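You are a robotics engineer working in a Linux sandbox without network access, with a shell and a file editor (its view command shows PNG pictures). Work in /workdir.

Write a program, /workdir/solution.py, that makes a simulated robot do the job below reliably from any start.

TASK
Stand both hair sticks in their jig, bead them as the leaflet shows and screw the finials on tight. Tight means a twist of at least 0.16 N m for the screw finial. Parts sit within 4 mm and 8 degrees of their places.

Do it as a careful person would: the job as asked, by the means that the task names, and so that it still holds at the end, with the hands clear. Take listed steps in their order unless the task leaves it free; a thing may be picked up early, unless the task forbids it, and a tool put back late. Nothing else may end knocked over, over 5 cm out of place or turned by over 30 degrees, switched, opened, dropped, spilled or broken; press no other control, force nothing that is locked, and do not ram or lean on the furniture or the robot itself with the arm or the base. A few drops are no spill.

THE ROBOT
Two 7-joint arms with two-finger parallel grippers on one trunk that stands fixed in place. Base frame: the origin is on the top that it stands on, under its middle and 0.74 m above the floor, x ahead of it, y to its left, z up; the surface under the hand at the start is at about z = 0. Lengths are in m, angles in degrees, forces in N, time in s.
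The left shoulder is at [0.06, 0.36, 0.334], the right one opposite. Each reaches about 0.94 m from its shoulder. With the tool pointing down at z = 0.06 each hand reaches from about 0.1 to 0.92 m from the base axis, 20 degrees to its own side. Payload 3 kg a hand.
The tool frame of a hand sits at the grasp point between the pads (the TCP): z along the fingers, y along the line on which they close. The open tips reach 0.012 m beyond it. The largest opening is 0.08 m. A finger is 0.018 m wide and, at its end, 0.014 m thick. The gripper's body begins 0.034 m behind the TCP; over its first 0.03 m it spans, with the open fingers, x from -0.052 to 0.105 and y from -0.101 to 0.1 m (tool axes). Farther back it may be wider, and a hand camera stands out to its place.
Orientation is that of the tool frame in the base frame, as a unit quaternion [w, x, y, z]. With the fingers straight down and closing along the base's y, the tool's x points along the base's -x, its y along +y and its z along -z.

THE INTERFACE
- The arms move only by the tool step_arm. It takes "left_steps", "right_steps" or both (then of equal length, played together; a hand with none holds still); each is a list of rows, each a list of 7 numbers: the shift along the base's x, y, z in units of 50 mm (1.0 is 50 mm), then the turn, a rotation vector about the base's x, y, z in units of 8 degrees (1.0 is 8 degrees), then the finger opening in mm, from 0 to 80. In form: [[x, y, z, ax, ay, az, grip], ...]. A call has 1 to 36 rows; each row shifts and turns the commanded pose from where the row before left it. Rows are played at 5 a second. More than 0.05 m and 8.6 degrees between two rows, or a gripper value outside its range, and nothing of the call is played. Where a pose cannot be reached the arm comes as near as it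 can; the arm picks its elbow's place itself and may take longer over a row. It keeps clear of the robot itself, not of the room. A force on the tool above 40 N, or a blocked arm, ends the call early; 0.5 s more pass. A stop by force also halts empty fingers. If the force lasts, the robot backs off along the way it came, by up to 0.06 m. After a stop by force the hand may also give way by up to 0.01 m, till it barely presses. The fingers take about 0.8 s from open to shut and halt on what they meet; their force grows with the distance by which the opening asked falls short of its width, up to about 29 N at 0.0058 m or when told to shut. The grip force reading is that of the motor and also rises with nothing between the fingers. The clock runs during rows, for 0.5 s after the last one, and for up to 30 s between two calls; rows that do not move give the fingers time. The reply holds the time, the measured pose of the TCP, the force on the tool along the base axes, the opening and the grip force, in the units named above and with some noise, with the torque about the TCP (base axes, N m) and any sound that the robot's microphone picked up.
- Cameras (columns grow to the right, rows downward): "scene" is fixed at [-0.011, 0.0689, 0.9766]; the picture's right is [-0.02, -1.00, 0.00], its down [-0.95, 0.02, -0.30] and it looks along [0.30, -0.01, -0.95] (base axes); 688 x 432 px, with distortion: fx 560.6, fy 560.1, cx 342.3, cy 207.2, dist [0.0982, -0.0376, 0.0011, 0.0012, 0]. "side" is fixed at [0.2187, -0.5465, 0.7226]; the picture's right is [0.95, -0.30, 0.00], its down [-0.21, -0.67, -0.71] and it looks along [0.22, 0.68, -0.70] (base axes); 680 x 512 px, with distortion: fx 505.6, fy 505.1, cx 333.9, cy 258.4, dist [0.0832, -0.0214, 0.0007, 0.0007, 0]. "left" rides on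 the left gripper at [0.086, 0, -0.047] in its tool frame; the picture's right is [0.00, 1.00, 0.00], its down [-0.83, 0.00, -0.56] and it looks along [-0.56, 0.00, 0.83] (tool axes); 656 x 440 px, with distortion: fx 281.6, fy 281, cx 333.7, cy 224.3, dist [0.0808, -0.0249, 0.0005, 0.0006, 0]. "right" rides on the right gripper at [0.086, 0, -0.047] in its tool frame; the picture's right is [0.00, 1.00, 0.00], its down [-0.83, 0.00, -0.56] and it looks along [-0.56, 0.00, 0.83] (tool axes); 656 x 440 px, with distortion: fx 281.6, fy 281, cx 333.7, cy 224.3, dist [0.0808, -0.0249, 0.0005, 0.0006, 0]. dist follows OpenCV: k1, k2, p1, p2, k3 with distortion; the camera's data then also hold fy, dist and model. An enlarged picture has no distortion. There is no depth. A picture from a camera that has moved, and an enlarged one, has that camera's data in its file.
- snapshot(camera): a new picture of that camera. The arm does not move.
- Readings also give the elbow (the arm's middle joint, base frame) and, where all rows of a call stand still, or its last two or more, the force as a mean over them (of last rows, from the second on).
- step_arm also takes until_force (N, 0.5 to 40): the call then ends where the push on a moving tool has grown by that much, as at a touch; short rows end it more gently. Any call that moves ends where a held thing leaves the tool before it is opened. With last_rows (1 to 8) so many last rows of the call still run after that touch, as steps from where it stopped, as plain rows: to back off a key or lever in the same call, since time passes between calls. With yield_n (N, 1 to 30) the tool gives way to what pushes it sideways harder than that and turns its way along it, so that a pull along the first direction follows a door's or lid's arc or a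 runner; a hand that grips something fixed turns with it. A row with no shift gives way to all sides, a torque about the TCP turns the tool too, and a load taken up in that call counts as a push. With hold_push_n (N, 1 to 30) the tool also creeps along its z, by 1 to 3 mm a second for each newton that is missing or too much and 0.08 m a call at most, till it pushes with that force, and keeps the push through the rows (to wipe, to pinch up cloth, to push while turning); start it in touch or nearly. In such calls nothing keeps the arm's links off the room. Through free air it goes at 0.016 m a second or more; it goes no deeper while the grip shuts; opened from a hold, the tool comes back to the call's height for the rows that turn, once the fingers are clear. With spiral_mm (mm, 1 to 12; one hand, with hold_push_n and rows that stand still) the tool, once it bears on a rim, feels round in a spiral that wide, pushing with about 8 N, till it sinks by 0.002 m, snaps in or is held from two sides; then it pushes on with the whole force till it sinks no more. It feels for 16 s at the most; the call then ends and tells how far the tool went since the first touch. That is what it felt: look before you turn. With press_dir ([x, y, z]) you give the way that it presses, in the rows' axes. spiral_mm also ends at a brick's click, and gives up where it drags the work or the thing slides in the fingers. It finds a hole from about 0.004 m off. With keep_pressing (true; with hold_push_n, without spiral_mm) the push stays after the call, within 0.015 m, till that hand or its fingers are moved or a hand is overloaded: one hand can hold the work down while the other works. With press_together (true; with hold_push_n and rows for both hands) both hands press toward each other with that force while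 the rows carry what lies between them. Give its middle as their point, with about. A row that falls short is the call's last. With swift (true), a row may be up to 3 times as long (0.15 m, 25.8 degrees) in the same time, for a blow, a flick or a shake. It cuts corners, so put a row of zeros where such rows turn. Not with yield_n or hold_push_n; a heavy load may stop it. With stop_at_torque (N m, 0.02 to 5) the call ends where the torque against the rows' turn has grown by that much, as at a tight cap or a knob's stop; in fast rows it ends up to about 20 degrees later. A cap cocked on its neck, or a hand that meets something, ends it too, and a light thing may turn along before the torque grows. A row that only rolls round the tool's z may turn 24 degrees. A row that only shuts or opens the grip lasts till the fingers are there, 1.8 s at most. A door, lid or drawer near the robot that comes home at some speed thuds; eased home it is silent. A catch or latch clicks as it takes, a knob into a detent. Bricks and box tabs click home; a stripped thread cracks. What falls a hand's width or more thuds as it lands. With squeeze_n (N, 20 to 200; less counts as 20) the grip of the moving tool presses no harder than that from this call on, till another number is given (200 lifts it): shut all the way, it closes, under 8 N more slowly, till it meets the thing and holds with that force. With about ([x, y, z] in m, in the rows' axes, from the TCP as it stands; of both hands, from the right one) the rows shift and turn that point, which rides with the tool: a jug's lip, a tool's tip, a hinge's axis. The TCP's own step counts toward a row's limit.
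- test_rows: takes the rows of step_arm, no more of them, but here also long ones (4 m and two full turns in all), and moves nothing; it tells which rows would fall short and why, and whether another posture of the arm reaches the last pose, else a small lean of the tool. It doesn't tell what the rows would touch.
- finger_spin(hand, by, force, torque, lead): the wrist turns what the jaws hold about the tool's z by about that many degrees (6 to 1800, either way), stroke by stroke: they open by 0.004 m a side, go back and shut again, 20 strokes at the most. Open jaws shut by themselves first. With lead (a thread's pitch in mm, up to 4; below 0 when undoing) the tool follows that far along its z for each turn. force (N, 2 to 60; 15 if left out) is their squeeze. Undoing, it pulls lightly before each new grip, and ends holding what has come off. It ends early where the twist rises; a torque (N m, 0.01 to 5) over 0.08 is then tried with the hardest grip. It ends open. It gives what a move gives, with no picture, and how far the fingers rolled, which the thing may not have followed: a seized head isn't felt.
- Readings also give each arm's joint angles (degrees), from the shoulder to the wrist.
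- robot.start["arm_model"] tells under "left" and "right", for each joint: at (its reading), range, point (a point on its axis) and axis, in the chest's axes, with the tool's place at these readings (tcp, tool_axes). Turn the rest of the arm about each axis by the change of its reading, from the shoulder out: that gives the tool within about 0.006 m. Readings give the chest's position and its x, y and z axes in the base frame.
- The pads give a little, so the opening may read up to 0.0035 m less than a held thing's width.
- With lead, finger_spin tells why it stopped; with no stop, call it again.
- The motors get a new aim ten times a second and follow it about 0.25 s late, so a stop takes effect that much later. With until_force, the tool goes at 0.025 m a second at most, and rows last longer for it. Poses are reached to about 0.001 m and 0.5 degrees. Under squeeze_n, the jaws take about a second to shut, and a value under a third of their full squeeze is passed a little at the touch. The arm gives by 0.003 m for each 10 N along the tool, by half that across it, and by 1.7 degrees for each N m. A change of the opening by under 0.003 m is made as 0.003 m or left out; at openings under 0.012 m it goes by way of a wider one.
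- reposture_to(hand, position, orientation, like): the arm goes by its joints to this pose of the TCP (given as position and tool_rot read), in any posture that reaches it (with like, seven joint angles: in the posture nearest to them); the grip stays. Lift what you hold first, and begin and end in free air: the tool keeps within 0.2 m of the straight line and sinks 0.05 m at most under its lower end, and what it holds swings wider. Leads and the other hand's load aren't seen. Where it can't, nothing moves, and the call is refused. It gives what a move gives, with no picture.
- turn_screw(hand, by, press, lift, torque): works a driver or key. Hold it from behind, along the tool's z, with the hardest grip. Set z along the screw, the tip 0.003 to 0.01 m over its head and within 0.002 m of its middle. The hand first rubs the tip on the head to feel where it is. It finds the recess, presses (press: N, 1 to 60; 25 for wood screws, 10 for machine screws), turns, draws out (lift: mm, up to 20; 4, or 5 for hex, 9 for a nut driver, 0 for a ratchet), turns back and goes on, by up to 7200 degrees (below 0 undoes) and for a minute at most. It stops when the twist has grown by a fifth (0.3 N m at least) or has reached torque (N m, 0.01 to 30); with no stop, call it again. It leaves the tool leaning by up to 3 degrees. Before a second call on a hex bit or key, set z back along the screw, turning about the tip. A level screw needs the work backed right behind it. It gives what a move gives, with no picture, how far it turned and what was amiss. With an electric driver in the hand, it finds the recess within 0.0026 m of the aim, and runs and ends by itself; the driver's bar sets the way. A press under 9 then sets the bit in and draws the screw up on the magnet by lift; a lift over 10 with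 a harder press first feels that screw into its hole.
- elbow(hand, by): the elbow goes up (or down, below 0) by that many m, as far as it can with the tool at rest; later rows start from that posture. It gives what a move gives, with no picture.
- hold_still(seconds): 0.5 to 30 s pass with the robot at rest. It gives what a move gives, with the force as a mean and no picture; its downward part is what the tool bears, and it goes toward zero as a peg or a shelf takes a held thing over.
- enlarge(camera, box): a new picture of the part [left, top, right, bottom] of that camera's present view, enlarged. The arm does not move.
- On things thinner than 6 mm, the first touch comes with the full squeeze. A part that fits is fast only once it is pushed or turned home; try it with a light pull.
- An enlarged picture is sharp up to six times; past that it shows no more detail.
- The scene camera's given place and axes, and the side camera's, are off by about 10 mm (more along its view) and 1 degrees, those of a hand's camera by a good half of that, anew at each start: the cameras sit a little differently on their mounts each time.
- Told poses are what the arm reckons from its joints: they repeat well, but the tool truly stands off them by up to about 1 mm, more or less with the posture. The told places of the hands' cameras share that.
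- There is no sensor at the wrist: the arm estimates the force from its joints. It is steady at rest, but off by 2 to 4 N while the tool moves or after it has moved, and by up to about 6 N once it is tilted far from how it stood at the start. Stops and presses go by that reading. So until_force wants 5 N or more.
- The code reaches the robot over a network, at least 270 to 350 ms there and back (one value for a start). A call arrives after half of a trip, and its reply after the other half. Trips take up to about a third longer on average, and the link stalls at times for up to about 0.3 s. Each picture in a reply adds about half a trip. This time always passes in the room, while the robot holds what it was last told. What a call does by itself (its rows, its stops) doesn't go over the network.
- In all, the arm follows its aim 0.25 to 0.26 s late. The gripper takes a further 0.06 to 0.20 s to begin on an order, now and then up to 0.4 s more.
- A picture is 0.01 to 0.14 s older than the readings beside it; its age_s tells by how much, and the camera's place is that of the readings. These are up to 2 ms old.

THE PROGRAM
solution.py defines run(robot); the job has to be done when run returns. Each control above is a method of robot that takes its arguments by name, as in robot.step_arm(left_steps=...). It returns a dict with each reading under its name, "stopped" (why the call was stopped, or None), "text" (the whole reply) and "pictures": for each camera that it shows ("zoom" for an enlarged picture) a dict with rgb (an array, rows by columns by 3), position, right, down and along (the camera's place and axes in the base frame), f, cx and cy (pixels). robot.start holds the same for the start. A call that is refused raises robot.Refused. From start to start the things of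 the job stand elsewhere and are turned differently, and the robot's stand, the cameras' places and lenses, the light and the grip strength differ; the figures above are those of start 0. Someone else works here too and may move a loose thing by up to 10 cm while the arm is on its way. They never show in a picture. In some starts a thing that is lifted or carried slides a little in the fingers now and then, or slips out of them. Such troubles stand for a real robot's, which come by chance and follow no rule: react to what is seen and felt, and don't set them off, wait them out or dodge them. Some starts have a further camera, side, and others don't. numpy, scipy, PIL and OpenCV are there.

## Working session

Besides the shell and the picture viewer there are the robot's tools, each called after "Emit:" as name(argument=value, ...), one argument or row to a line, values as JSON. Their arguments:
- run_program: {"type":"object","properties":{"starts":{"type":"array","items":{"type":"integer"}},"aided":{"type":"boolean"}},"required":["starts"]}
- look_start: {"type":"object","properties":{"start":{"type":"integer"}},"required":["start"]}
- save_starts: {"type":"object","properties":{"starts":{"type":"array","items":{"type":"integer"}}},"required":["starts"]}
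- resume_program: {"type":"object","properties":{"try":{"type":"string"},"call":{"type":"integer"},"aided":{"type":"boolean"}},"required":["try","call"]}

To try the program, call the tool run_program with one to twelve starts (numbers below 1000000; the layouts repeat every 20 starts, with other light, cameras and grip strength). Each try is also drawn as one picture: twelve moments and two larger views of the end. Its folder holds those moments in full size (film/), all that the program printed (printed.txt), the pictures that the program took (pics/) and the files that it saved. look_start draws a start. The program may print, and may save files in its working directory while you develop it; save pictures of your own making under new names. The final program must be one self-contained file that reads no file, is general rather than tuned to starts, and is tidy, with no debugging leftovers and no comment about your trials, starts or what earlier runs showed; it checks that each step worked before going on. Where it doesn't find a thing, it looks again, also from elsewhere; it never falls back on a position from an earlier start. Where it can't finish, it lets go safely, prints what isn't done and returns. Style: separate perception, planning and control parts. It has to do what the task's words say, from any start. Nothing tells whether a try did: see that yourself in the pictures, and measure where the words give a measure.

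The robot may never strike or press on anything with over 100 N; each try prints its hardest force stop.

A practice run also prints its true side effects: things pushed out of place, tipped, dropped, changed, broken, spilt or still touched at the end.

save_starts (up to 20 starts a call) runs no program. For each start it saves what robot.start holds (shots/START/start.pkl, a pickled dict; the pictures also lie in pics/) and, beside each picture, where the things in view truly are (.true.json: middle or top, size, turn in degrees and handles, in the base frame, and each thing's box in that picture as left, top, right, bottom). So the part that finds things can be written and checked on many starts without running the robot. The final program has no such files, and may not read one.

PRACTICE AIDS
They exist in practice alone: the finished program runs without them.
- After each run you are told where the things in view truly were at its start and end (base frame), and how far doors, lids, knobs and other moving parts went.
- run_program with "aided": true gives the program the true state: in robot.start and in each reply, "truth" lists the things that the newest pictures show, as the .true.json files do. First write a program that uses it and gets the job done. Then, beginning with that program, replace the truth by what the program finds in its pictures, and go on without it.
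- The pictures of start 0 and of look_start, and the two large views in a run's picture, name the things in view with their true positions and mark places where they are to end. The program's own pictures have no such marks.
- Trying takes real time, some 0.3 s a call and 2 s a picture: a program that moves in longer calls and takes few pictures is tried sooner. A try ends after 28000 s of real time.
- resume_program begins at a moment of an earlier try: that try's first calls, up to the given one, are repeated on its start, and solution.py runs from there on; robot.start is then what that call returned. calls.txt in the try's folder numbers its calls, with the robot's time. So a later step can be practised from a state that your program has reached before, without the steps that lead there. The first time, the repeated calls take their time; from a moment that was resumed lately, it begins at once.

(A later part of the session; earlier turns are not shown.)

```bash
cd /workdir; cat src/k_control.py; cat src/i_planner.py
```

```text
# ======================================================================================
# Control: one hand's moves, grip and camera
# ======================================================================================

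class Trouble(Exception):
    """A step that did not work."""


class Refusal(Trouble):
    """A call that the robot did not carry out."""


@dataclass
class Cargo:
    """What a hand holds: the thing's pose in the tool's frame, and the tool's pose as it took it."""
    held: Pose
    grasp: Pose
    width: float
    hull: np.ndarray


class Hand:
    """Moves one arm. All hands share one dict of the newest readings."""

    def __init__(self, robot, side, readings, planner):
        self.robot, self.side, self.readings, self.planner = robot, side, readings, planner
        self.arm = planner.arms[side]
        self.grip = 80.0
        self.cargo, self.load = None, NO_LOAD
        self.aim = self.pose
        self.eye = Eye(robot, self)

    @property
    def pose(self):
        w, x, y, z = self.readings[self.side + "_tool_rot"]
        return Pose(self.readings[self.side + "_position"], Rotation.from_quat([x, y, z, w]).as_matrix())

    @property
    def joints(self):
        return np.array(self.readings[self.side + "_joint angles"], float)

    @property
    def other_joints(self):
        return np.array(self.readings[OTHER[self.side] + "_joint angles"], float)

    @property
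    def opening(self):
        return self.readings[self.side + "_grip_width"] / MM

    @property
    def twist(self):
        """The torque against a clockwise turn about the vertical, in N m."""
        return float(self.readings[self.side + "_moment"][2])

    @property
    def parked(self):
        return abs(self.joints - Planner.RESTING).max() < 8

    def call(self, method, **arguments):
        try:
            reply = getattr(self.robot, method)(**arguments)
        except self.robot.Refused as refusal:
            raise Refusal(f"{method} was refused: {refusal}") from None
        self.readings.update(reply)
        return reply

    def play(self, rows, **options):
        return self.call("step_arm", **{self.side + "_steps": rows}, **options)

    def row(self, shift=(0, 0, 0), spin=(0, 0, 0)):
        return [*(float(v) / 0.05 for v in shift), *(float(np.degrees(v)) / 8 for v in spin), float(self.grip)]

    def rows(self, targets, stride=0.03, swing=7.5):
        """Rows from the present aim through the targets, none longer than the stride and the swing."""
        rows = []
        for start, target in zip([self.aim, *targets], targets):
            distance, angle = start.gap(target)
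            count = int(max(1, np.ceil(distance / stride - 1e-6), np.ceil(angle / swing - 1e-6)))
            rows += [self.row((target.p - start.p) / count, rotvec(target.rot @ start.rot.T) / count)] * count
        return rows

    def glide(self, *targets, stride=0.03, swing=7.5, rest=1, **options):
        """Moves along straight lines. Returns why the move stopped early, or None."""
        rows = self.rows(targets, stride, swing) + [self.row()] * rest
        for first in range(0, len(rows), 36):
            stopped = self.play(rows[first:first + 36], **options)["stopped"]
            if stopped:
                self.aim = self.pose
                return stopped
        self.aim = targets[-1]
        distance, angle = self.pose.gap(self.aim)
        if distance > 6 * MM or angle > 3:
            self.aim = self.pose
            return "it fell short"
        return None

    def reach(self, *targets, **options):
        stopped = self.glide(*targets, **options)
        if stopped:
            raise Trouble(f"the {self.side} hand did not get there: {stopped}")

    def rise(self, height, **options):
        self.reach(self.aim.shifted(UP * height), **options)

    def can_follow(self, targets):
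        rows = self.rows(targets, swing=15)
        return self.side + " hand would fall short" not in self.robot.test_rows(**{self.side + "_steps": rows})

        self.grip = opening
        self.play([self.row()] * 2)
        if opening and abs(self.opening - opening) > 3.5:
            self.play([self.row()] * 4)

    def take(self, thing, width, shape):
        """Shuts the fingers on a thing of the given pose, width and shape."""
        grasp = self.pose
        self.set_grip(0)
        if self.opening * MM > width + 1.5 * MM:
            self.play([self.row()] * 4)
        self.cargo = Cargo(grasp.inverse() @ thing, grasp, width, np.concatenate(shape.pieces))
        if self.opening * MM > width + 2.5 * MM:
            self.cargo = None
            raise Trouble(f"the {self.side} fingers shut on something else")
        self.check_cargo()

    def check_cargo(self):
        if self.opening * MM < max(self.cargo.width - 5.5 * MM, 1 * MM):
            self.cargo, self.load = None, NO_LOAD
            raise Trouble(f"the {self.side} hand is empty")

    def release(self, opening=30):
        self.cargo, self.load = None, NO_LOAD
        self.set_grip(opening)

    def travel(self, joints, target=None):
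        """Goes through free air to a posture; where the robot refuses a move, by another way."""
        for refusals in range(6):
            try:
                return self.follow(self.route(joints, direct=not refusals), target)
            except Refusal:
                continue
        raise Trouble(f"the {self.side} arm finds no way there")

    def route(self, joints, direct):
        """Postures on the way to another, so near to each other that the moves can be foreseen."""
        load = np.r_[finger_balls(self.opening), self.load]
        vias = self.planner.path(self.side, self.joints, joints, self.other_joints, load, direct)
        if vias is None:
            raise Trouble(f"the {self.side} arm has no free way")
        hops = []
        for last, via in zip([self.joints, *vias], vias):
            count = int(np.ceil((abs(via - last) / (50, 40, 50, 50, 70, 70, 130)).max() + 1e-9))
            hops += [last + (via - last) * k / count for k in range(1, count + 1)]
        return hops

    def follow(self, hops, target):
        for hop in hops:
            pose = target if target is not None and hop is hops[-1] else self.arm.tool(hop)
            x, y, z, w = Rotation.from_matrix(pose.rot).as_quat().tolist()
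            reply = self.call("reposture_to", hand=self.side, position=pose.p.tolist(),
                              orientation=[w, x, y, z], like=hop.tolist())
            self.aim = pose
            if reply["stopped"] or self.pose.gap(pose)[0] > 0.01:
                self.aim = self.pose
                raise Trouble(f"the {self.side} arm was stopped on its way: {reply['stopped']}")
            if self.cargo:
                self.check_cargo()

    def go(self, way):
        """Travels to the first pose of a planned way, and comes to rest there."""
        if way is None:
            raise Trouble(f"the {self.side} arm cannot reach there")
        self.travel(way.joints, way.poses[0])
        self.play([self.row()])

    def park(self):
        if not self.parked:
            self.travel(Planner.RESTING)

    def calibrate(self):
        """Finds where the camera sits on the hand, by looking at the empty fingers."""
        self.set_grip(24)
        self.eye.find_pads()
        sightings = self.eye.study_pads()
        self.set_grip(80)
        return self.eye.settle_mount(sightings + self.eye.study_pads())

    def look_twice(self, way, *regions):
        """Enlarged pictures of each region (points, margin), from both poses of a way."""
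        poses = sorted(way.poses, key=lambda pose: pose.gap(self.aim)[0])
        pictures = []
        for pose in poses:
            if pose.gap(self.aim)[0] > 1 * MM:
                self.reach(pose, rest=2)
            pictures.append([self.eye.zoom(*region) for region in regions])
        return [list(views) for views in zip(*pictures)]


BARRED = 100.0


def tool_pose(place, heading, tilt):
    """A tool that points down, leaning by `tilt` so that its fingers point toward `heading`.

    Its camera is on the side opposite the heading: below the palm at a positive tilt and above
    it at a negative one. The fingers close level and across the heading.
    """
    return Pose(place, turn(UP, heading) @ turn(EY, -tilt) @ np.diag([-1.0, 1.0, -1.0]))


def finger_balls(opening):
    reach = opening * MM / 2
    return np.array([(0, side * (reach + out), z, 0.012) for side in (-1, 1)
                     for out, z in ((0.006, 0.001), (0.015, -0.022))])


@dataclass
class Choice:
    """An arm's posture at the start of a stretch of work, and what speaks against it."""
    cost: float
    joints: np.ndarray


class Planner:
    """Picks postures and joint paths that keep off the room, the other arm and the joint limits."""

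    RESTING = np.array([0.0, -40.0, 0.0, 115.0, 0.0, 105.0, 0.0])

    def __init__(self, start):
        chest = Pose(start["chest position"], orthonormal(start["chest axes"]))
        self.arms = {side: ArmModel(start["arm_model"][side], chest) for side in SIDES}
        self.room = Room()
        self.random = np.random.default_rng(0)

    def other_balls(self, side, other_joints):
        """The balls of the other arm, in one posture or in several."""
        centres, radii, _ = self.arms[OTHER[side]].balls(other_joints, finger_balls(60))
        return centres.reshape(-1, 3), np.tile(radii, len(centres))

    def sees(self, side, tool, points, other_joints):
        """Whether a hand's camera has a free line of sight to all the points."""
        eye = (tool @ TOLD_MOUNT).p
        lines = np.concatenate([np.linspace(point + 0.06 * unit(eye - point), eye, 30) for point in points])
        others, radii = self.other_balls(side, other_joints)
        return self.room.distance(lines).min() > 0 and (cdist(lines, others) - radii).min() > 0

    def clearance(self, side, joints, other_joints, load=NO_LOAD):
        centres, radii, link = self.arms[side].balls(joints, load)
        moving, root, tip = link >= 2, link <= 1, link >= 4
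        tip[np.flatnonzero(tip)[:3]] = False
        gaps = (self.room.distance(centres[:, moving]) - radii[moving]).min(1)
        own = np.linalg.norm(centres[:, tip, None] - centres[:, None, root], axis=-1)
        gaps = np.minimum(gaps, (own - radii[tip, None] - radii[root]).min((1, 2)) - 0.018)
        others, other_radii = self.other_balls(side, other_joints)
        apart = cdist(centres[:, moving].reshape(-1, 3), others).reshape(len(centres), -1, len(others))
        return np.minimum(gaps, (apart - radii[moving, None] - other_radii).min((1, 2)) - 0.018)

    def strain(self, side, joints, other_joints):
        """What speaks against each posture: nearness to limits, to full stretch and to things."""
        arm = self.arms[side]
        margins = np.minimum(joints - arm.low, arm.high - joints)
        margins[:, 3] = np.minimum(margins[:, 3], joints[:, 3] - 30)
        gaps = self.clearance(side, joints, other_joints)
        strain = (np.clip(1 - margins / 28, 0, None) ** 2).sum(1) * 2 + 3 * np.clip(1 - gaps / 0.03, 0, None) ** 2
        return strain + BARRED * ((margins.min(1) < 2) | (gaps < 2 * MM))

    def rate(self, side, options, joints, other_joints, seeds=14):
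        """For each of several equally long lists of poses: the best way for an arm to follow it."""
        arm = self.arms[side]
        places = np.array([[pose.p for pose in option] for option in options])
        rots = np.array([[pose.rot for pose in option] for option in options])
        best = [Choice(BARRED * 9, self.RESTING) for _ in options]
        index = np.repeat(np.arange(len(options)), seeds)
        tried = self.random.normal(self.RESTING, (60, 35, 55, 25, 55, 35, 90), (len(index), 7))
        tried[::seeds] = joints
        for spread in (30, 15, 0):
            first, good = arm.solve(places[index, 0], rots[index, 0], np.clip(tried, arm.low, arm.high), keep=4)
            index, first = index[good], first[good]
            if not len(index):
                break
            later, strain = first, self.strain(side, first, other_joints)
            for k in range(1, places.shape[1]):
                later, good = arm.solve(places[index, k], rots[index, k], later, rounds=12, keep=2.5)
                strain = np.maximum(strain, self.strain(side, later, other_joints) + BARRED * ~good)
            travel = abs(first - joints) @ (1, 1, 1, 1, 1, 1, 0.4) / 900
            unusual = abs(first[:, 2]) / 300 + abs(first[:, 4]) / 900
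            for k, cost, posture in zip(index, strain + travel + unusual, first):
                if cost < best[k].cost:
                    best[k] = Choice(float(cost), posture)
            index = np.repeat(np.unique(index), seeds)
            tried = np.array([best[k].joints for k in index]) + self.random.normal(0, spread, (len(index), 7))
        return best

    def path(self, side, start, goal, other_joints, load, direct=True):
        """Postures to pass on straight joint moves from start to goal, or None."""
        arm = self.arms[side]
        ends = self.clearance(side, np.array([start, goal]), other_joints, load)

        def free(a, b, need_a, need_b):
            share = np.linspace(0, 1, int(abs(b - a).max() / 3) + 2)
            run = abs(b - a).max() * MM / 3
            need = np.minimum(0.025, np.minimum(need_a + share * run, need_b + (1 - share) * run))
            return np.all(self.clearance(side, a + share[:, None] * (b - a), other_joints, load) >= need)

        first, last = ends - 3 * MM
        if direct and free(start, goal, first, last):
            return [goal]
        for spread, count in ((12, 1), (25, 1), (20, 2), (40, 2), (55, 2)):
            shares = np.arange(1, count + 1)[:, None] / (count + 1)
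            vias = start + shares * (goal - start) + self.random.normal(0, spread, (300, count, 7))
            vias += self.random.uniform(0, 0.8, (300, 1, 1)) * (self.RESTING - vias) * (0, 1, 1, 1, 1, 1, 0)
            vias = np.clip(vias, arm.low + 4, arm.high - 4)
            gaps = self.clearance(side, vias.reshape(-1, 7), other_joints, load).reshape(-1, count).min(1)
            routes = [np.r_[[start], via, [goal]] for via in vias[gaps > 0.03]]
            routes.sort(key=lambda route: np.linalg.norm(np.diff(route, axis=0), axis=1).sum())
            needs = [first] + [1.0] * count + [last]
            for route in routes[:60]:
                if all(free(route[k], route[k + 1], needs[k], needs[k + 1]) for k in range(count + 1)):
                    return list(route[1:])
        return None
```

```bash
cd /workdir; cat src/j_ways.py src/ib_bench.py
```

```text
# ======================================================================================
# Planning: ways to look at things, to take them and to put them in place
# ======================================================================================

HEADINGS = range(0, 360, 30)
OPEN, STICK_OPEN = 30, 24


@dataclass(frozen=True)
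class StickGrasp:
    """Where a stick is held, how far the hand leans over its rod and rolls round it, and what speaks against that."""
    along: float
    lean: float
    roll: float
    cost: float

    @property
    def on_rod(self):
        return self.along > COLLAR_TOP


def stick_grasps(*places):
    return [StickGrasp(along * MM, lean, roll, cost + abs(roll) / 15)
            for along, lean, cost in places for roll in ((0, -14, 14) if along * MM > COLLAR_TOP else (0,))]


STANDING_GRASPS = stick_grasps((135, 30, 0.0), (165, 30, 0.2), (135, 15, 0.2), (165, 15, 0.3), (165, 0, 0.2), (76, 30, 0.0))
FETCHING_GRASPS = stick_grasps((76, 0, 0.0), (76, 15, 0.1), (45, 0, 0.3), (45, 15, 0.4), (135, 0, 1.0), (135, 15, 1.0))


@dataclass
class Way:
    """Poses for one hand to follow, with its posture at the first and what speaks against it all."""
    side: str
    poses: list
    joints: np.ndarray
    cost: float


def cheapest(ways):
    return min((way for way in ways if way and way.cost < BARRED), key=lambda way: way.cost, default=None)


def finger_points(opening):
    """Points all over the two fingers, in the tool's frame."""
    pad = itertools.product(np.linspace(-9, 9, 5), np.linspace(0, 14, 4), (11.5, 4, -4))
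    stem = itertools.product((-10, 0, 10), (8, 16, 24), (-14, -24))
    points = np.array([*pad, *stem]) + (0, opening / 2, 0)
    return np.r_[points, points * (1, -1, 1)] * MM


def with_room(tool, details, depths, opening=OPEN):
    """The tool drawn back by the least of the depths at which its open fingers touch nothing."""
    for depth in depths:
        pose = tool @ Pose(-UP * depth * MM)
        if details.distance(pose(finger_points(opening))).min() > 1 * MM:
            return pose
    return None


def heading_of(direction):
    return float(np.degrees(np.arctan2(direction[1], direction[0])))


def viewpoint(point, distance, heading, elevation):
    """The tool's pose whose camera looks down at a point; past 90 degrees the hand is upside down."""
    tool = tool_pose(ORIGIN, heading, 55.8 - elevation)
    camera = tool @ TOLD_MOUNT
    return tool.shifted(point - distance * camera.z - camera.p)


def side_by_side(tool, apart):
    return [tool.shifted(side * apart / 2 * tool.y) for side in (-1, 1)]


def stick_grasp(stick, grasp, details):
    """The tool's pose that takes a lying stick with the camera over its blade, or None."""
    across = unit(np.cross(UP, stick.z))
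    level = Pose(stick(UP * grasp.along), np.array([stick.z, across, np.cross(stick.z, across)]).T)
    tool = level @ Pose(rot=turn(EX, grasp.roll)) @ tool_pose(ORIGIN, 0, -grasp.lean)
    depths = (7, 8, 9) if grasp.lean == 15 or (grasp.lean == 0 and not grasp.on_rod) else (2.5, 6.5, 7.5, 8.5, 9.5, 10.2)
    return with_room(tool, details, depths, STICK_OPEN)


def part_grasps(part, pose, lean, details):
    """The tool's poses that take a part by its sides."""
    upright = abs(pose.z[2]) > 0.97
    headings = HEADINGS if upright else heading_of(pose.z) + np.array([0, 180])
    least = {"spacer bead": 6, "finial": 3}.get(part.kind, 4)
    tools = [with_room(tool_pose(pose(part.middle), heading, -lean), details, np.arange(least, 9.5), opening=OPEN)
             for heading in headings]
    return [tool for tool in tools if tool]


def orbit(tool, centre, degrees, step=15.0):
    """The poses of a tool that turns clockwise about the vertical through a point."""
    angles = np.linspace(0, degrees, int(np.ceil(abs(degrees) / step - 1e-6)) + 1)
    return [tool.turned(turn(UP, -angle), centre) for angle in angles]


class Ways:
    """Plans ways for the hands, from the newest readings and what is known of the bench."""

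    def __init__(self, planner, bench, readings):
        self.planner, self.bench, self.readings = planner, bench, readings

    def joints(self, side):
        return np.array(self.readings[side + "_joint angles"], float)

    def rate(self, side, options, extra=0.0, other_joints=Planner.RESTING):
        if not len(options):
            return []
        choices = self.planner.rate(side, options, self.joints(side), other_joints)
        return [Way(side, poses, choice.joints, choice.cost + more)
                for poses, choice, more in zip(options, choices, np.broadcast_to(extra, len(options)))]

    def best(self, side, options, extra=0.0):
        return cheapest(self.rate(side, options, extra))

    def change(self, side):
        """What it costs to park the other arm first."""
        return 0.4 * (abs(self.joints(OTHER[side]) - Planner.RESTING).max() > 8)

    def to_look(self, point, distance, elevations=(90, 70), apart=0.08, sides=SIDES):
        """Two places side by side, from which either hand sees a point."""
        ways = []
        for side in sides:
            tools = [viewpoint(point, distance, heading, elevation) for heading in HEADINGS for elevation in elevations]
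            options = [side_by_side(tool, apart) for tool in tools
                       if self.planner.sees(side, tool, [point], Planner.RESTING)]
            ways.append(self.best(side, options, self.change(side)))
        return cheapest(ways)

    def to_watch(self, side, slot, other_way):
        """Two places from which a hand sees the other one's stick over its slot, best along the jig."""
        other = self.planner.arms[OTHER[side]]
        postures = [self.joints(OTHER[side])]
        for pose in other_way.poses[1:]:
            postures += list(other.solve(pose.p, pose.rot, postures[-1])[0])
        marks = slot.p + np.outer((0.003, 0.03, 0.06), UP)
        options, extra = [], []
        for heading, elevation, distance in itertools.product(range(10, 360, 20), (32, 47, 130, 145), (0.26, 0.34)):
            poses = side_by_side(viewpoint(marks[1], distance, heading, elevation), 0.09)
            if all(self.planner.sees(side, pose, marks, postures[:2]) for pose in poses):
                options.append(poses)
                extra.append(2 * np.cos(np.radians(heading)) ** 2 + 3 * distance)
        return cheapest(self.rate(side, options, extra, np.array(postures)))

    def to_take(self, side, grasps, extra=0.0, hover=0.09):
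        return self.rate(side, [[tool.shifted(UP * hover), tool] for tool in grasps], extra)

    def to_stand(self, side, held, slot):
        """From over a slot down into it and away from the stick again."""
        options = []
        for yaw in (0, 180):
            tool = slot @ Pose.flat(0, 0, yaw) @ held.inverse()
            home = tool.shifted(-UP * SLOT_DEPTH)
            options.append([tool.shifted(UP * 0.025), tool, home, home.shifted(-0.035 * home.z)])
        return self.best(side, options)

    def stick_takes(self, sticks, grasps):
        """All ways to take one of the sticks, the best first, each with its stick and grasp."""
        found = []
        for side in SIDES:
            choices = [(stick, grasp, stick_grasp(stick, grasp, details))
                       for stick, details in ((stick, self.bench.details(stick)) for stick in sticks) for grasp in grasps]
            choices = [choice for choice in choices if choice[2]]
            ways = self.to_take(side, [tool for *_, tool in choices], [grasp.cost for _, grasp, _ in choices])
            found += [(way, stick, grasp) for way, (stick, grasp, _) in zip(ways, choices) if way.cost < BARRED]
        return sorted(found, key=lambda take: take[0].cost)

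    def to_take_for_standing(self, sticks, slot):
        """The way, the stick and the grasp that best get a stick into the slot, or None."""
        best, least, standing = None, 7.0, {}
        for way, stick, grasp in self.stick_takes(sticks, STANDING_GRASPS):
            if way.cost > least:
                break
            held = way.poses[-1].inverse() @ stick
            key = way.side, grasp, abs(held.x[1]) > 0.7
            if key not in standing:
                standing[key] = self.to_stand(way.side, held, slot)
            if standing[key] and way.cost + standing[key].cost < least:
                best, least = (way, stick, grasp), way.cost + standing[key].cost
        return best

    def free_spots(self, near):
        """Points of the bare table, those with more room and nearer by first."""
        jig = self.bench.places["jig"].p
        spots = area_points(0.44, 0.8, 0.0, 0.04) + (0.4, jig[1], 0)
        worth = np.minimum(self.bench.free_space(spots), 0.1) - 0.1 * np.linalg.norm(spots - near * (1, 1, 0), axis=1)
        return spots[np.argsort(-worth)]

    def to_lay_for_standing(self, side, held, slot):
        """A way to lay a stick on the table where it can be taken anew and stood."""
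        lying = [Pose.flat(*spot[:2], yaw, 7 * MM) @ Pose(-0.11 * EX, np.array([EY, UP, EX]).T)
                 for spot in self.free_spots(slot.p)[:24] for yaw in range(0, 360, 45)]
        lying = [stick for stick in lying
                 if self.bench.free_space(stick(np.outer(np.linspace(0, 0.2, 9), UP)) * (1, 1, 0)).min() > 0.035]
        upright = Pose.flat(0, 0, 0 if abs(held.x[1]) > 0.7 else 90)
        flips = [upright, upright @ Pose.flat(0, 0, 180)]
        tools = [min((stick @ flip @ held.inverse() for flip in flips), key=lambda tool: tool.z[2]) for stick in lying]
        ways = sorted(zip(self.to_take(side, tools), lying), key=lambda pair: pair[0].cost)
        ways = [(way, stick) for way, stick in ways if way.cost < 3][:30]
        take = self.to_take_for_standing([stick for _, stick in ways], slot)
        return next((way for way, stick in ways if take and stick is take[1]), None)

    def to_lay(self, side, cargo):
        """A way to put something on the table just as it was taken."""
        tools = [Pose(spot + UP * 0.015, turn(UP, yaw) @ cargo.grasp.rot)
                 for spot in self.free_spots(cargo.grasp.p)[:8] for yaw in range(0, 360, 60)]
        reach = [self.bench.free_space(stick_ends(tool @ cargo.held) * (1, 1, 0)).min() for tool in tools]
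        return cheapest(self.to_take(side, tools, 20 * np.clip(0.05 - np.array(reach), 0, None)))

    def over_rod(self, held, tip):
        """The tool's poses that put a held part's foot on a rod's tip."""
        return [Pose(tip.p, turn(UP, heading)) @ held.inverse() for heading in HEADINGS]

    def to_thread(self, side, held, tip):
        """Two places to look at a rod's tip from, then onto the tip and down the rod."""
        options = [[*side_by_side(tool.shifted(UP * 0.025), 0.05), tool, tool.shifted(UP * (tip.p[2] - 0.022 - tool.p[2]))]
                   for tool in self.over_rod(held, tip)]
        return self.best(side, options)

    def to_screw(self, side, held, tip):
        """Two places to look at a rod's tip from, then onto the tip and round it as far as may be."""
        ways = []
        for span in (240, 180, 120, 90, 60):
            options = [[*side_by_side(tool.shifted(UP * 0.025), 0.05), *orbit(tool.shifted(-UP * 0.005), tip.p, span, 30)]
                       for tool in self.over_rod(held, tip)]
            ways.append(self.best(side, options, 120 / span))
            if ways[-1] and ways[-1].cost < 2.5:
                break
        return cheapest(ways)

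    def to_take_part(self, part, pose, tip):
        """The best way to take a part such that it can be brought onto a rod."""
        details = self.bench.details(pose)
        onward = self.to_screw if part is FINIAL else self.to_thread
        ways = []
        for lean in (0, 12, 20, 28):
            grasps = part_grasps(part, pose, lean, details)
            for side in SIDES:
                take = cheapest(self.to_take(side, grasps, self.change(side) + lean / 20, hover=0.035))
                rest = take and onward(side, take.poses[-1].inverse() @ pose, tip)
                if rest:
                    take.cost += rest.cost
                    ways.append(take)
            if ways and cheapest(ways).cost < 3.5:
                break
        return cheapest(ways)


# ======================================================================================
# Planning: what is known of the bench
# ======================================================================================

class Bench:
    """The places of the kit's things. It keeps the planner's room in step with them."""

    def __init__(self, room):
        self.room = room
        self.places = {}
        self.sticks = []
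        self.parts = []
        self.tips = {}
        self.beads = {name: [] for name in SLOTS}
        room.put_box("unseen", Pose(), (0.2, -2, 0), (2, 2, 0.29))

    def place(self, name, pose):
        self.places[name] = pose
        if name == "jig":
            x, y = pose.p[:2]
            self.room.put_box(name, pose, (-0.077, -0.03, -JIG_HEIGHT), (0.077, 0.03, 1 * MM))
            self.room.put_box("left wall", Pose(), (-2, y + 0.54, 0), (2, 3, 2))
            self.room.put_box("back wall", Pose(), (x + 0.44, -3, 0), (3, 3, 2))
            self.room.put_box("next kit", Pose(), (-2, -2, 0), (2, y - 0.4, 0.06))
            self.room.put_easel("next leaflet", Pose.flat(x + 0.17, y - 0.9, -90), 0.9)
        elif name == "leaflet":
            self.room.put_easel(name, pose @ Pose(-5 * MM * EY), LEAFLET_WIDTH + 0.02)
            self.room.solids.pop("unseen", None)
        elif name == "board":
            self.room.put_box(name, pose, (-0.075, -0.095, 0), (0.075, 0.095, 0.041))
        elif name == "rest":
            self.room.put_box(name, pose, (-0.075, -0.05, 0), (0.075, 0.05, 0.028))

    def lay_stick(self, stick):
        """Enters a lying stick, in the place of any that was known to lie there."""
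        self.sticks = [other for other in self.sticks
                       if np.any(abs(stick.inverse()(other(STICK_MIDDLE)) - STICK_MIDDLE) > (0.008, 0.008, 0.1))] + [stick]

    def slot(self, name):
        return self.places["jig"] @ SLOTS[name]

    def reserve(self, name, height=0.0):
        """Keeps the arms off a slot's stick, and off what reaches so far over its tip."""
        top = STICK_LENGTH - SLOT_DEPTH + height
        self.room.put_box(name + " stick", self.slot(name), (-0.006, -0.006, 0), (0.006, 0.006, top))

    def bare(self, name):
        """The length of a stick's rod that is still without beads."""
        return STICK_LENGTH - COLLAR_TOP - sum(part.height for part in self.beads[name])

    def details(self, taken):
        """The room as the fingers meet it, without the thing at the pose that is to be taken."""
        room = self.room.without("board", "rest")
        board, rest = self.places.get("board"), self.places.get("rest")
        if board:
            room.put_box("board", board, (-0.075, -0.095, 0), (0.075, 0.095, BOARD_HEIGHT))
            for k, peg in enumerate(board(PEGS)):
                if np.linalg.norm(peg - taken.p) > 5 * MM:
                    room.put_box(f"peg {k}", Pose(peg * (1, 1, 0)), (-0.004, -0.004, 0), (0.004, 0.004, PIN_HEIGHT))
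        if rest:
            room.put_box("rest", rest, (-0.075, -0.05, 0), (0.075, 0.05, REST_HEIGHT))
            for x in RAILS:
                room.put_box(f"rail {x}", rest, (x - RAIL_WIDTH / 2, -0.05, 0), (x + RAIL_WIDTH / 2, 0.05, RAIL_HEIGHT))
        for k, (part, pose) in enumerate(self.parts):
            if pose.gap(taken)[0] > 5 * MM:
                half = part.width / 2
                room.put_box(f"part {k}", pose, (-half, -half, 0), (half, half, part.height))
        for k, stick in enumerate(self.sticks):
            if stick.gap(taken)[0] > 5 * MM:
                room.put_box(f"stick {k}", stick, (-0.005, -0.005, 0), (0.005, 0.005, STICK_LENGTH))
        return room

    def free_space(self, points):
        """How far points on the table are from all that is known to be there."""
        room = self.details(Pose(UP)).without("table")
        feet = np.array([(0.04, 0.36, 0), (0.04, -0.36, 0)])
        return np.minimum(room.distance(points + 5 * MM * UP), cdist(points, feet).min(1) - 0.11)
```

```bash
cd /workdir; cat src/gb_find.py src/h_arm.py src/c_kit.py src/a_head.py; cat exp/trace.py tv.py
```

```text
# ======================================================================================
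# Perception: finding the kit's things in close pictures
# ======================================================================================

FIXED = 0.01


def find(views, shape, guess, spans, blur, spread, pivot=ORIGIN, **options):
    """Scans the surroundings of a guess for a shape, then fits it."""
    sightings = [(view, shape) for view in views]
    return fit_outline(sightings, scan(sightings, guess, grid(*spans), blur, pivot), spread, pivot, **options)


def find_jig(views, guess):
    rough = scan([(views[0], JIG_SHAPE)], guess, grid((0, 27, 1.5), (1, 27, 1.5), (5, 4, 1)), 0.8)
    return fit_outline([(view, JIG_SHAPE) for view in views], rough, (5, 5, 3, FIXED, FIXED, 3))


def stick_ends(stick):
    return stick(np.array([ORIGIN, UP * STICK_LENGTH]))


def laid_stick(flat):
    """The stick's pose from the flat pose that the search gives for it."""
    return flat @ Pose((-STICK_LENGTH / 2, 0, 15 * MM), np.array([EY, UP, EX]).T)


def stick_candidates(view, near):
    """Flat poses at which a view seems to show a lying stick, one for each line."""
    flats = []
    for _, flat in search(view, "stick", near, 0.22):
        if not any(np.all(abs(other.inverse()(flat.p)[:2]) < (0.1, 0.008)) for other in flats):
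            flats.append(flat)
    return flats


def find_lying_stick(views, flat):
    """A stick that lies about level, on its blade's face or on its edge, in two views."""
    sightings = [(view, STICK_SHAPE) for view in views]
    moves = grid((0, 8, 2), (1, 20, 4), (2, 12, 3), (3, 8, 4), (4, 2, 1))
    fits = []
    for guess in (laid_stick(flat), laid_stick(flat @ Pose.flat(0, 0, 180))):
        rough = scan(sightings, guess, moves, 1.3, STICK_MIDDLE)
        for roll in (0, 90):
            rolled = rough @ Pose.flat(0, 0, roll)
            fits.append(fit_outline(sightings, rolled, (4, 4, 4, 4, 4, FIXED), STICK_MIDDLE, reaches=(8, 6, 4, 3, 2)))
    return max(fits, key=lambda fit: fit.support)


def find_hanging_stick(wide, close, guess, pivot):
    """A stick in the other hand's fingers, which hold it at the pivot."""
    spans = (3, 14, 0.7), (4, 14, 0.7), (2, 10, 2.5)
    rough = find(wide, BLADE_SHAPE, guess, spans, 1.5, (4, 4, 4, 2, 2, FIXED), pivot).pose
    return fit_outline([(view, BLADE_SHAPE) for view in wide + close], rough, (2, 2, 2, 1, 1, FIXED), reaches=(6, 4, 3, 2))


def find_slot(wide, close, jig, slot):
    """The mouth of one slot, by the whole jig and then by its own rim."""
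    whole = find(wide, JIG_SHAPE, jig, ((0, 3, 1), (1, 3, 1), (2, 2, 1)), 0.6, (2, 2, 2, FIXED, FIXED, 0.5))
    sightings = [(view, SLOT_SHAPE) for view in close]
    rim = fit_outline(sightings, whole.pose @ slot, (0.3, 0.3, 0.1, FIXED, FIXED, FIXED), reaches=(4, 3, 2))
    return Fit(rim.pose, whole.support)


def find_rod_tip(views, guess, bare):
    """The tip of a standing stick, of whose rod the given length is bare."""
    shape = rod_shape(min(bare - 1.5 * MM, 25 * MM))
    spans = (0, 5, 0.4), (1, 5, 0.4), (2, 2, 0.5)
    fit = find(views, shape, guess, spans, 0.25, (2, 2, 1, 1, 1, FIXED), reaches=(6, 4, 3, 2))
    return Fit(Pose(fit.pose.p), fit.support)


def colour_miss(views, part, pose):
    """How far the colour within a part's outline is from that part's own."""
    middle, seen = pose(part.middle), []
    for view in views:
        rim = pose(outline_in(view, PART_SHAPES[part.kind], pose)[0])
        rim = rim[np.linalg.norm(view.project(rim) - view.project(middle), axis=1) > 0.35 * part.width * view.scale(middle)]
        if len(rim):
            seen += [sample(view.chroma, view.project(middle + share * (rim - middle))) for share in (0.6, 0.8)]
    if not seen:
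        return np.inf
    own = np.array(COLOURS[part.colour])
    return float(np.linalg.norm((np.median(np.concatenate(seen), 0) - own) / (0.25 + 0.25 * abs(own))))


def find_part(views, part, guess, shifts, tilts=(0, 0), blur=0.3):
    """A part near its guessed pose; `shifts` (mm) and `tilts` (degrees) tell how near, by its axes.

    The support is zero where the colour is another.
    """
    spans = [(axis, half, 1.4 * blur) for axis, half in enumerate(shifts) if half > 1]
    spans += [(3 + axis, half, 4) for axis, half in enumerate(tilts) if half > 4]
    spread = [*np.clip(shifts, 0.1, 2), *np.clip(tilts, FIXED, 5), FIXED]
    fit = find(views, PART_SHAPES[part.kind], guess, spans, blur, spread, part.middle)
    if part is FINIAL:
        fit = find(views, PART_SHAPES[part.kind], fit.pose, [(5, 15, 2)], blur / 2, spread[:5] + [3], part.middle)
    return fit if colour_miss(views, part, fit.pose) < 0.85 else Fit(fit.pose, 0.0)


def identify(views, foot):
    """The part that stands upright about here and its fit, or None."""
    likely = [part for part in PARTS if colour_miss(views, part, foot) < 1.5]
    fits = [(part, find_part(views, part, foot, (3.5, 3.5, 0.3), blur=0.4)) for part in likely]
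    fits = [(part, fit) for part, fit in fits if fit.support > 0.66]
    return max(fits, key=lambda pair: pair[1].support - 0.2 * colour_miss(views, pair[0], pair[1].pose), default=None)


def find_held_part(view, part, expected):
    """A part between the fingers, in the tool's frame. It is taken as not turned unless it plainly is."""
    view = view.from_tool()
    across = turn_onto(expected.y * np.sign(expected.y[1] + 1e-9), EY)
    guess = nudged(expected, np.zeros(6), part.middle).turned(across, expected(part.middle))
    guess = guess.shifted(-EY * guess(part.middle)[1])
    steady = find_part([view], part, guess, (2.5, 1.0, 2.5))
    loose = find_part([view], part, guess, (7, 1.0, 7), (3, 32), blur=0.5)
    turned_far = angle_between(loose.pose.z, steady.pose.z) > 3 and loose.support > steady.support + 0.04
    return loose if turned_far or loose.support > steady.support + 0.15 else steady


# ======================================================================================
# Planning: the arms' kinematics and the room they may use
# ======================================================================================

# Balls (x, y, z, radius in the tool frame) that cover the wrist, the palm, its rear box and the camera.
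HAND_BALLS = MM * np.array(
    [(0, 0, z, 48) for z in (-225, -195, -165, -140)] + [(0, 62, -132, 32), (0, -85, -112, 20)]
    + [(0, y, -86, 28) for y in np.linspace(-76, 76, 7)]
    + [(x, y, -46, 12) for x in (-8, 8) for y in np.linspace(-90, 90, 14)]
    + [(-43, y, z, 11.5) for y in (-7, 7) for z in (-53, -72)]
    + [(55, 0, -84, 12), (94, 0, -64, 27)])
BASE_BALLS = MM * np.array([(0, 0, 10, 74), (0, 0, 55, 68), (0, 0, 100, 62), (0, 0, 145, 60), (0, 0, 190, 60),
                            (0, 0, 240, 68), (-40, -45, 0, 55), (-40, 45, 0, 55), (-70, 0, 30, 70)])
NO_LOAD = np.zeros((0, 4))


class ArmModel:
    """Kinematics of one arm, for many joint vectors (degrees) at once."""

    def __init__(self, model, chest):
        self.home = np.array(model["at"], float)
        self.low, self.high = np.array(model["range"], float).T
        self.points = chest(model["point"])
        self.axes = unit(np.array(model["axis"], float) @ chest.rot.T)
        self.home_tool = chest @ Pose(model["tcp"], orthonormal(model["tool_axes"]))
        self.cross = np.array([np.cross(np.eye(3), axis) for axis in self.axes])

    def links(self, joints):
        """Rotation and shift of each of the seven links, from the model's own posture."""
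        angles = np.radians(np.atleast_2d(joints) - self.home)[:, :, None, None]
        spins = np.eye(3) + np.sin(angles) * self.cross + (1 - np.cos(angles)) * (self.cross @ self.cross)
        offsets = self.points - np.einsum("nkij,kj->nki", spins, self.points)
        rots, shifts = [spins[:, 0]], [offsets[:, 0]]
        for k in range(1, 7):
            shifts.append(shifts[-1] + np.einsum("nij,nj->ni", rots[-1], offsets[:, k]))
            rots.append(rots[-1] @ spins[:, k])
        return np.stack(rots, 1), np.stack(shifts, 1)

    def tools(self, joints):
        rots, shifts = self.links(joints)
        return shifts[:, 6] + rots[:, 6] @ self.home_tool.p, rots[:, 6] @ self.home_tool.rot

    def tool(self, joints):
        place, rot = self.tools(joints)
        return Pose(place[0], rot[0])

    def margin(self, joints):
        """Degrees left to the nearest joint limit."""
        return np.minimum(joints - self.low, self.high - joints).min(-1)

    def solve(self, place, rot, seeds, rounds=40, keep=1.0):
        """Joints near each seed that put the tool at a pose, and which of them get there."""
        joints = np.array(np.atleast_2d(seeds), float)
        low, high = self.low + keep, self.high - keep
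        for _ in range(rounds):
            rots, shifts = self.links(joints)
            now = shifts[:, 6] + rots[:, 6] @ self.home_tool.p
            spin = Rotation.from_matrix(rot @ (rots[:, 6] @ self.home_tool.rot).transpose(0, 2, 1))
            error = np.concatenate([place - now, 0.3 * spin.as_rotvec()], 1)
            miss = np.linalg.norm(error, axis=1)
            if miss.max() < 1e-4:
                break
            axes = np.einsum("nkij,kj->nki", rots, self.axes)
            arms = now[:, None] - shifts - np.einsum("nkij,kj->nki", rots, self.points)
            jacobian = np.concatenate([np.cross(axes, arms), 0.3 * axes], 2)
            for _ in range(2):
                gram = jacobian.transpose(0, 2, 1) @ jacobian + (1e-5 + 0.02 * miss)[:, None, None] * np.eye(6)
                step = (jacobian @ np.linalg.solve(gram, error[:, :, None]))[:, :, 0]
                stuck = ((joints <= low) & (step < 0)) | ((joints >= high) & (step > 0))
                jacobian = jacobian * ~stuck[:, :, None]
            step = np.degrees(step)
            step *= np.minimum(1, 30 / (abs(step).max(1, keepdims=True) + 1e-9))
            joints = np.clip(joints + step, low, high)
        return joints, miss < 5e-4

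    def postures(self, pose, count=120):
        """A spread of the joint vectors that reach a pose."""
        shares = np.random.default_rng(0).uniform(0.1, 0.9, (count, 7))
        joints, reached = self.solve(pose.p, pose.rot, self.low + shares * (self.high - self.low))
        return joints[reached]

    @cached_property
    def body(self):
        """Balls that cover the arm: the link (-1 for the base), centre and radius of each."""
        shoulder, elbow, wrist = self.points[[1, 3, 4]]
        upper = shoulder + 0.316 * unit(self.points[2] - shoulder)
        lower = elbow + (wrist - elbow) - self.axes[4] * ((wrist - elbow) @ self.axes[4])
        foot = shoulder * (1, 1, 0)
        balls = [(-1, foot + (x, y, z), radius) for x, y, z, radius in BASE_BALLS]
        balls += [(1, shoulder + side * self.axes[1], 0.068) for side in (-0.065, 0, 0.065)]
        balls += [(2, shoulder + share * (upper - shoulder), 0.07) for share in (0.3, 0.55, 0.8)]
        balls += [(2, elbow + side * self.axes[3], 0.065) for side in (-0.055, 0, 0.055)]
        balls += [(4, lower + share * (wrist - lower), 0.068) for share in (0.2, 0.4, 0.6, 0.8)]
        balls += [(4, wrist + side * self.axes[5], 0.058) for side in (-0.065, 0, 0.065)]
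        balls += [(6, self.home_tool(ball[:3]), ball[3]) for ball in HAND_BALLS]
        return tuple(np.array(column) for column in zip(*balls))

    def balls(self, joints, load=NO_LOAD):
        """Centres and radii of the arm's balls and of those that ride in the tool's frame."""
        link, centre, radius = self.body
        link = np.r_[link, np.full(len(load), 6)]
        centre = np.r_[centre, self.home_tool(load[:, :3])]
        rots, shifts = self.links(joints)
        moved = np.einsum("nkij,kj->nki", rots[:, link], centre) + shifts[:, link]
        return np.where(link[:, None] < 0, centre, moved), np.r_[radius, load[:, 3]], link


class Room:
    """What the arms keep clear of: convex solids, each given by its faces."""

    def __init__(self):
        self.solids = {}
        self.put_box("table", Pose(), (-2, -2, -1), (2, 2, 0))
        self.put_box("mast foot", Pose(), (-0.06, -0.06, 0), (0.06, 0.06, 0.08))
        self.put_box("mast plate", Pose(), (-0.14, -0.04, 0), (0.085, 0.04, 0.13))
        self.put_box("mast", Pose(), (-0.17, -0.045, 0), (0.0, 0.045, 1.0))

    def put_box(self, name, pose, low, high):
        normals = np.r_[pose.rot.T, -pose.rot.T]
        self.solids[name] = normals, normals @ pose.p + np.r_[high, -np.array(low, float)]

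    def put_easel(self, name, pose, width):
        """A card that leans back from its front foot line, which runs along the pose's x."""
        self.put_box(name, pose, (-width / 2, 0, 0), (width / 2, LEAFLET_DEPTH, LEAFLET_HEIGHT))
        normals, offsets = self.solids[name]
        face = pose.rot @ turn(EX, -LEAFLET_LEAN) @ -EY
        self.solids[name] = np.r_[normals, [face]], np.r_[offsets, face @ pose.p]

    def without(self, *names):
        room = copy.copy(self)
        room.solids = {name: solid for name, solid in self.solids.items() if name not in names}
        return room

    def distance(self, points):
        return np.min([(points @ normals.T - offsets).max(-1) for normals, offsets in self.solids.values()], 0)


# ======================================================================================
# The kit: sizes of its parts and the order that the leaflet gives
# ======================================================================================

# Jig frame: origin in the middle of its top, x along the block toward the robot's left.
JIG_LENGTH, JIG_WIDTH, JIG_HEIGHT = 150 * MM, 56 * MM, 66 * MM
SLOT_PITCH, SLOT_DEPTH = 80 * MM, 55 * MM
SLOTS = {"right": Pose(-EX * SLOT_PITCH / 2), "left": Pose(EX * SLOT_PITCH / 2)}

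# Bead board frame: y along its longer side.
BOARD_WIDTH, BOARD_LENGTH, BOARD_HEIGHT = 150 * MM, 190 * MM, 12 * MM
PEG_HEIGHT, PIN_HEIGHT = 20 * MM, 25 * MM
PEGS = np.array([(x, y, 0) for x in (-50, 0, 50) for y in (-72, -24, 24, 72)]) * MM + UP * PEG_HEIGHT

# Stick rest frame: x along the sticks, toward their rods.
REST_LENGTH, REST_WIDTH, REST_HEIGHT = 150 * MM, 100 * MM, 8 * MM
RAILS, RAIL_WIDTH, RAIL_HEIGHT = (-56 * MM, 24 * MM), 10 * MM, 22 * MM

# Stick frame: z from the blade's tip to the rod's end, x across the blade's width.
STICK_LENGTH, COLLAR_TOP = 184 * MM, 115 * MM
STICK_MIDDLE = UP * STICK_LENGTH / 2
THREAD_PITCH, TIGHT = 0.7 * MM, 0.16

# Leaflet frame: origin in the middle of its front foot line, x to the reader's right.
LEAFLET_WIDTH, LEAFLET_DEPTH, LEAFLET_HEIGHT, LEAFLET_LEAN = 0.42, 0.195, 0.265, 30.0

# Height and width of each kind of part; its frame has z along the bore, from its foot.
PART_SIZES = {"round bead": (15 * MM, 18 * MM), "barrel bead": (16 * MM, 15 * MM),
              "spacer bead": (8 * MM, 16 * MM), "finial": (20 * MM, 19 * MM)}

# Log red over green and log blue over green.
COLOURS = {"red": (1.1, 0.0), "teal": (-0.9, 0.0), "purple": (0.33, 0.64), "white": (0.07, -0.09),
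           "yellow": (0.22, -1.25), "gold": (0.28, -0.85), "wood": (0.24, -0.38)}


@dataclass(frozen=True)
class Part:
    colour: str
    kind: str

    def __str__(self):
        return f"{self.colour} {self.kind}"

    @property
    def height(self):
        return PART_SIZES[self.kind][0]

    @property
    def width(self):
        return PART_SIZES[self.kind][1]

    @property
    def middle(self):
        return UP * (8 * MM if self.kind == "finial" else self.height / 2)


FINIAL = Part("gold", "finial")

# The leaflet's steps 3 to 7: which stick gets which bead, from the collar up.
BEADING = [("right", Part("red", "round bead")), ("left", Part("gold", "spacer bead")),
           ("right", Part("yellow", "barrel bead")), ("left", Part("teal", "round bead")),
           ("right", Part("white", "barrel bead")), ("left", Part("white", "barrel bead")),
           ("right", Part("purple", "round bead")), ("left", Part("red", "round bead")),
           ("left", Part("gold", "spacer bead"))]
PARTS = list(dict.fromkeys([part for _, part in BEADING] + [FINIAL]))
"""Stand two hair sticks in their jig, bead them as the leaflet shows and screw the finials on."""
import copy
import itertools
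from dataclasses import dataclass
from functools import cached_property, partial

import cv2
import numpy as np
from scipy.spatial.distance import cdist
from scipy.spatial.transform import Rotation

SIDES = ("left", "right")
OTHER = {"left": "right", "right": "left"}

import pickle as _pk, sys as _sys, time as _time, traceback as _tb
_LOG=open('trace.txt','w'); _DATA=[]; _ST={'t':0.,'n':0}
def _log(*a): print(f"[{_ST['n']:3d} {_ST['t']:6.1f}]",*a,file=_LOG,flush=True)
def _f(p): return '('+' '.join(f'{v*1000:.1f}' for v in p)+')'
class _Rec:
    def __init__(s,r): s._r=r; s.start=r.start; s.Refused=r.Refused
    def __getattr__(s,n):
        f=getattr(s._r,n)
        def g(**kw):
            _ST['n']+=1
            try: out=f(**kw)
            except s.Refused as e: _ST['n']-=1; _log('REFUSED',n,e,kw.get('like'),kw.get('position')); raise
            _ST['t']=out.get('time',_ST['t'])
            if n in('step_arm','reposture_to'):
                side=kw.get('hand') or ('left' if 'left_steps' in kw else 'right')
                extra=[l[:160] for l in out['text'].split('\n') if not l.startswith(('left_','right_','chest','time','left joints','right joints'))]
                who=[f.name for f in _tb.extract_stack()[:-1] if f.name not in('call','play','glide','reach','rise','go','start','g','w','follow','travel','_att2','attempt')][-2:]
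                _log(' .',side[0],n[:4],'/'.join(who),_f(out[side+'_position']),'g%.1f'%(out[side+'_grip_width']*1000),'F',out[side+'_wrist_force'],'Mz',out[side+'_moment'][2],'gf',out[side+'_grasp_force'],*(['j',np.round(out[side+'_joint angles']).astype(int).tolist()] if n[0]=='r' else []),*extra)
            if out.get('truth'): _ST['truth']=out['truth']; _DATA.append(('truth',_ST['n'],out['truth']))
            return out
        return g
_placed=Eye.placed
def _pl(self,picture):
    v=_placed(self,picture); v.n=_ST['n']; _DATA.append(('view',v.n,self.hand.side,(v.pose.p,v.pose.rot),(v.tool.p,v.tool.rot),v.boxes)); return v
Eye.placed=_pl
def _desc(r):
    if isinstance(r,Fit): return f'sup {r.support:.2f} p {_f(r.pose.p)} z {np.round(r.pose.z,3)} yaw {r.pose.yaw:.1f}'
    if isinstance(r,Way): return f'way {r.side} cost {r.cost:.2f} n {len(r.poses)} p {_f(r.poses[0].p)} z {np.round(r.poses[0].z,2)} j {np.round(r.joints)}'
    if isinstance(r,Pose): return _f(r.p)+f' yaw {r.yaw:.1f}'
    if isinstance(r,(tuple,list)): return '; '.join(_desc(x) for x in r[:5])
    if isinstance(r,View): return f'#{getattr(r,"n","?")}'
    if isinstance(r,float): return f'{r:.3f}'
    return str(r)
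def _watch(owner,name,show=True):
    f=getattr(owner,name) if isinstance(owner,type) else owner[name]
    def w(*a,**k):
        t=_time.process_time(); r=f(*a,**k)
        views=[v.n for x in a for v in (x if isinstance(x,list) else [x]) if isinstance(v,View) and hasattr(v,'n')]
        tags=[str(x) for x in a if isinstance(x,(str,Part))]
        poses=[(x.p,x.rot) for x in a if isinstance(x,Pose)]
        if isinstance(r,Fit): _DATA.append(('fit',_ST['n'],name,views,tags,poses,(r.pose.p,r.pose.rot),r.support))
        if show and _sys._getframe(1).f_code.co_name not in('identify','<listcomp>','find_held_part','find_part','find_slot','find_rod_tip','find_hanging_stick','to_take_part','to_take_for_standing'): _log(name,*tags,views or '',_desc(r),f'{_time.process_time()-t:.1f}s')
        return r
    setattr(owner,name,w) if isinstance(owner,type) else owner.__setitem__(name,w)
for _n in [n for n in list(globals()) if n.startswith('find') or n=='search']: _watch(globals(),_n)
for _n in [n for n in vars(Ways) if n.startswith('to_') and n!='to_take']: _watch(Ways,_n)
_watch(Eye,'settle_mount'); _watch(Screwing,'drive')
_rb=Scout.read_board
def _rb2(self): _rb(self); _log('board',[str(p) for p,_ in self.bench.parts])
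Scout.read_board=_rb2
_print=print
def print(*a,**k):
    if 'file' in k: return _print(*a,**k)
    _print(f"[{_ST['n']} {_ST['t']:.0f}s]",*a,**k); _log('PRINT',*a)
_att=Job.attempt
def _att2(self,title,step): _log('=====',title); return _att(self,title,step)
Job.attempt=_att2
_run=run
def run(robot):
    t=_time.time()
    try: _run(_Rec(robot))
    finally: _pk.dump(_DATA,open('data.pkl','wb')); _print(f'real {_time.time()-t:.0f}s cpu {_time.process_time():.0f}s')
import re,sys,glob
f=sorted(glob.glob(f'/workdir/runs/{sys.argv[1]}*/trace.txt'))[0]; a,b=int(sys.argv[2]),int(sys.argv[3]); mode=sys.argv[4] if len(sys.argv)>4 else ''
for l in open(f):
    m=re.match(r'\[ *(\d+)',l)
    if not m or not a<=int(m[1])<=b: continue
    if 's' in mode and ' . ' in l and 'stopped' not in l: continue
    l=re.sub(r'(\d\.\d\d\d)\d+',r'\1',l.rstrip()); l=re.sub(r'stops so far: .*? N','',l); l=re.sub(' +',' ',l)
    l=l.replace('the force on the tool changed by as much as was asked','FORCE').replace('; the commanded pose is now the measured one','')
    print(l[:int(sys.argv[5]) if len(sys.argv)>5 else 170])
```

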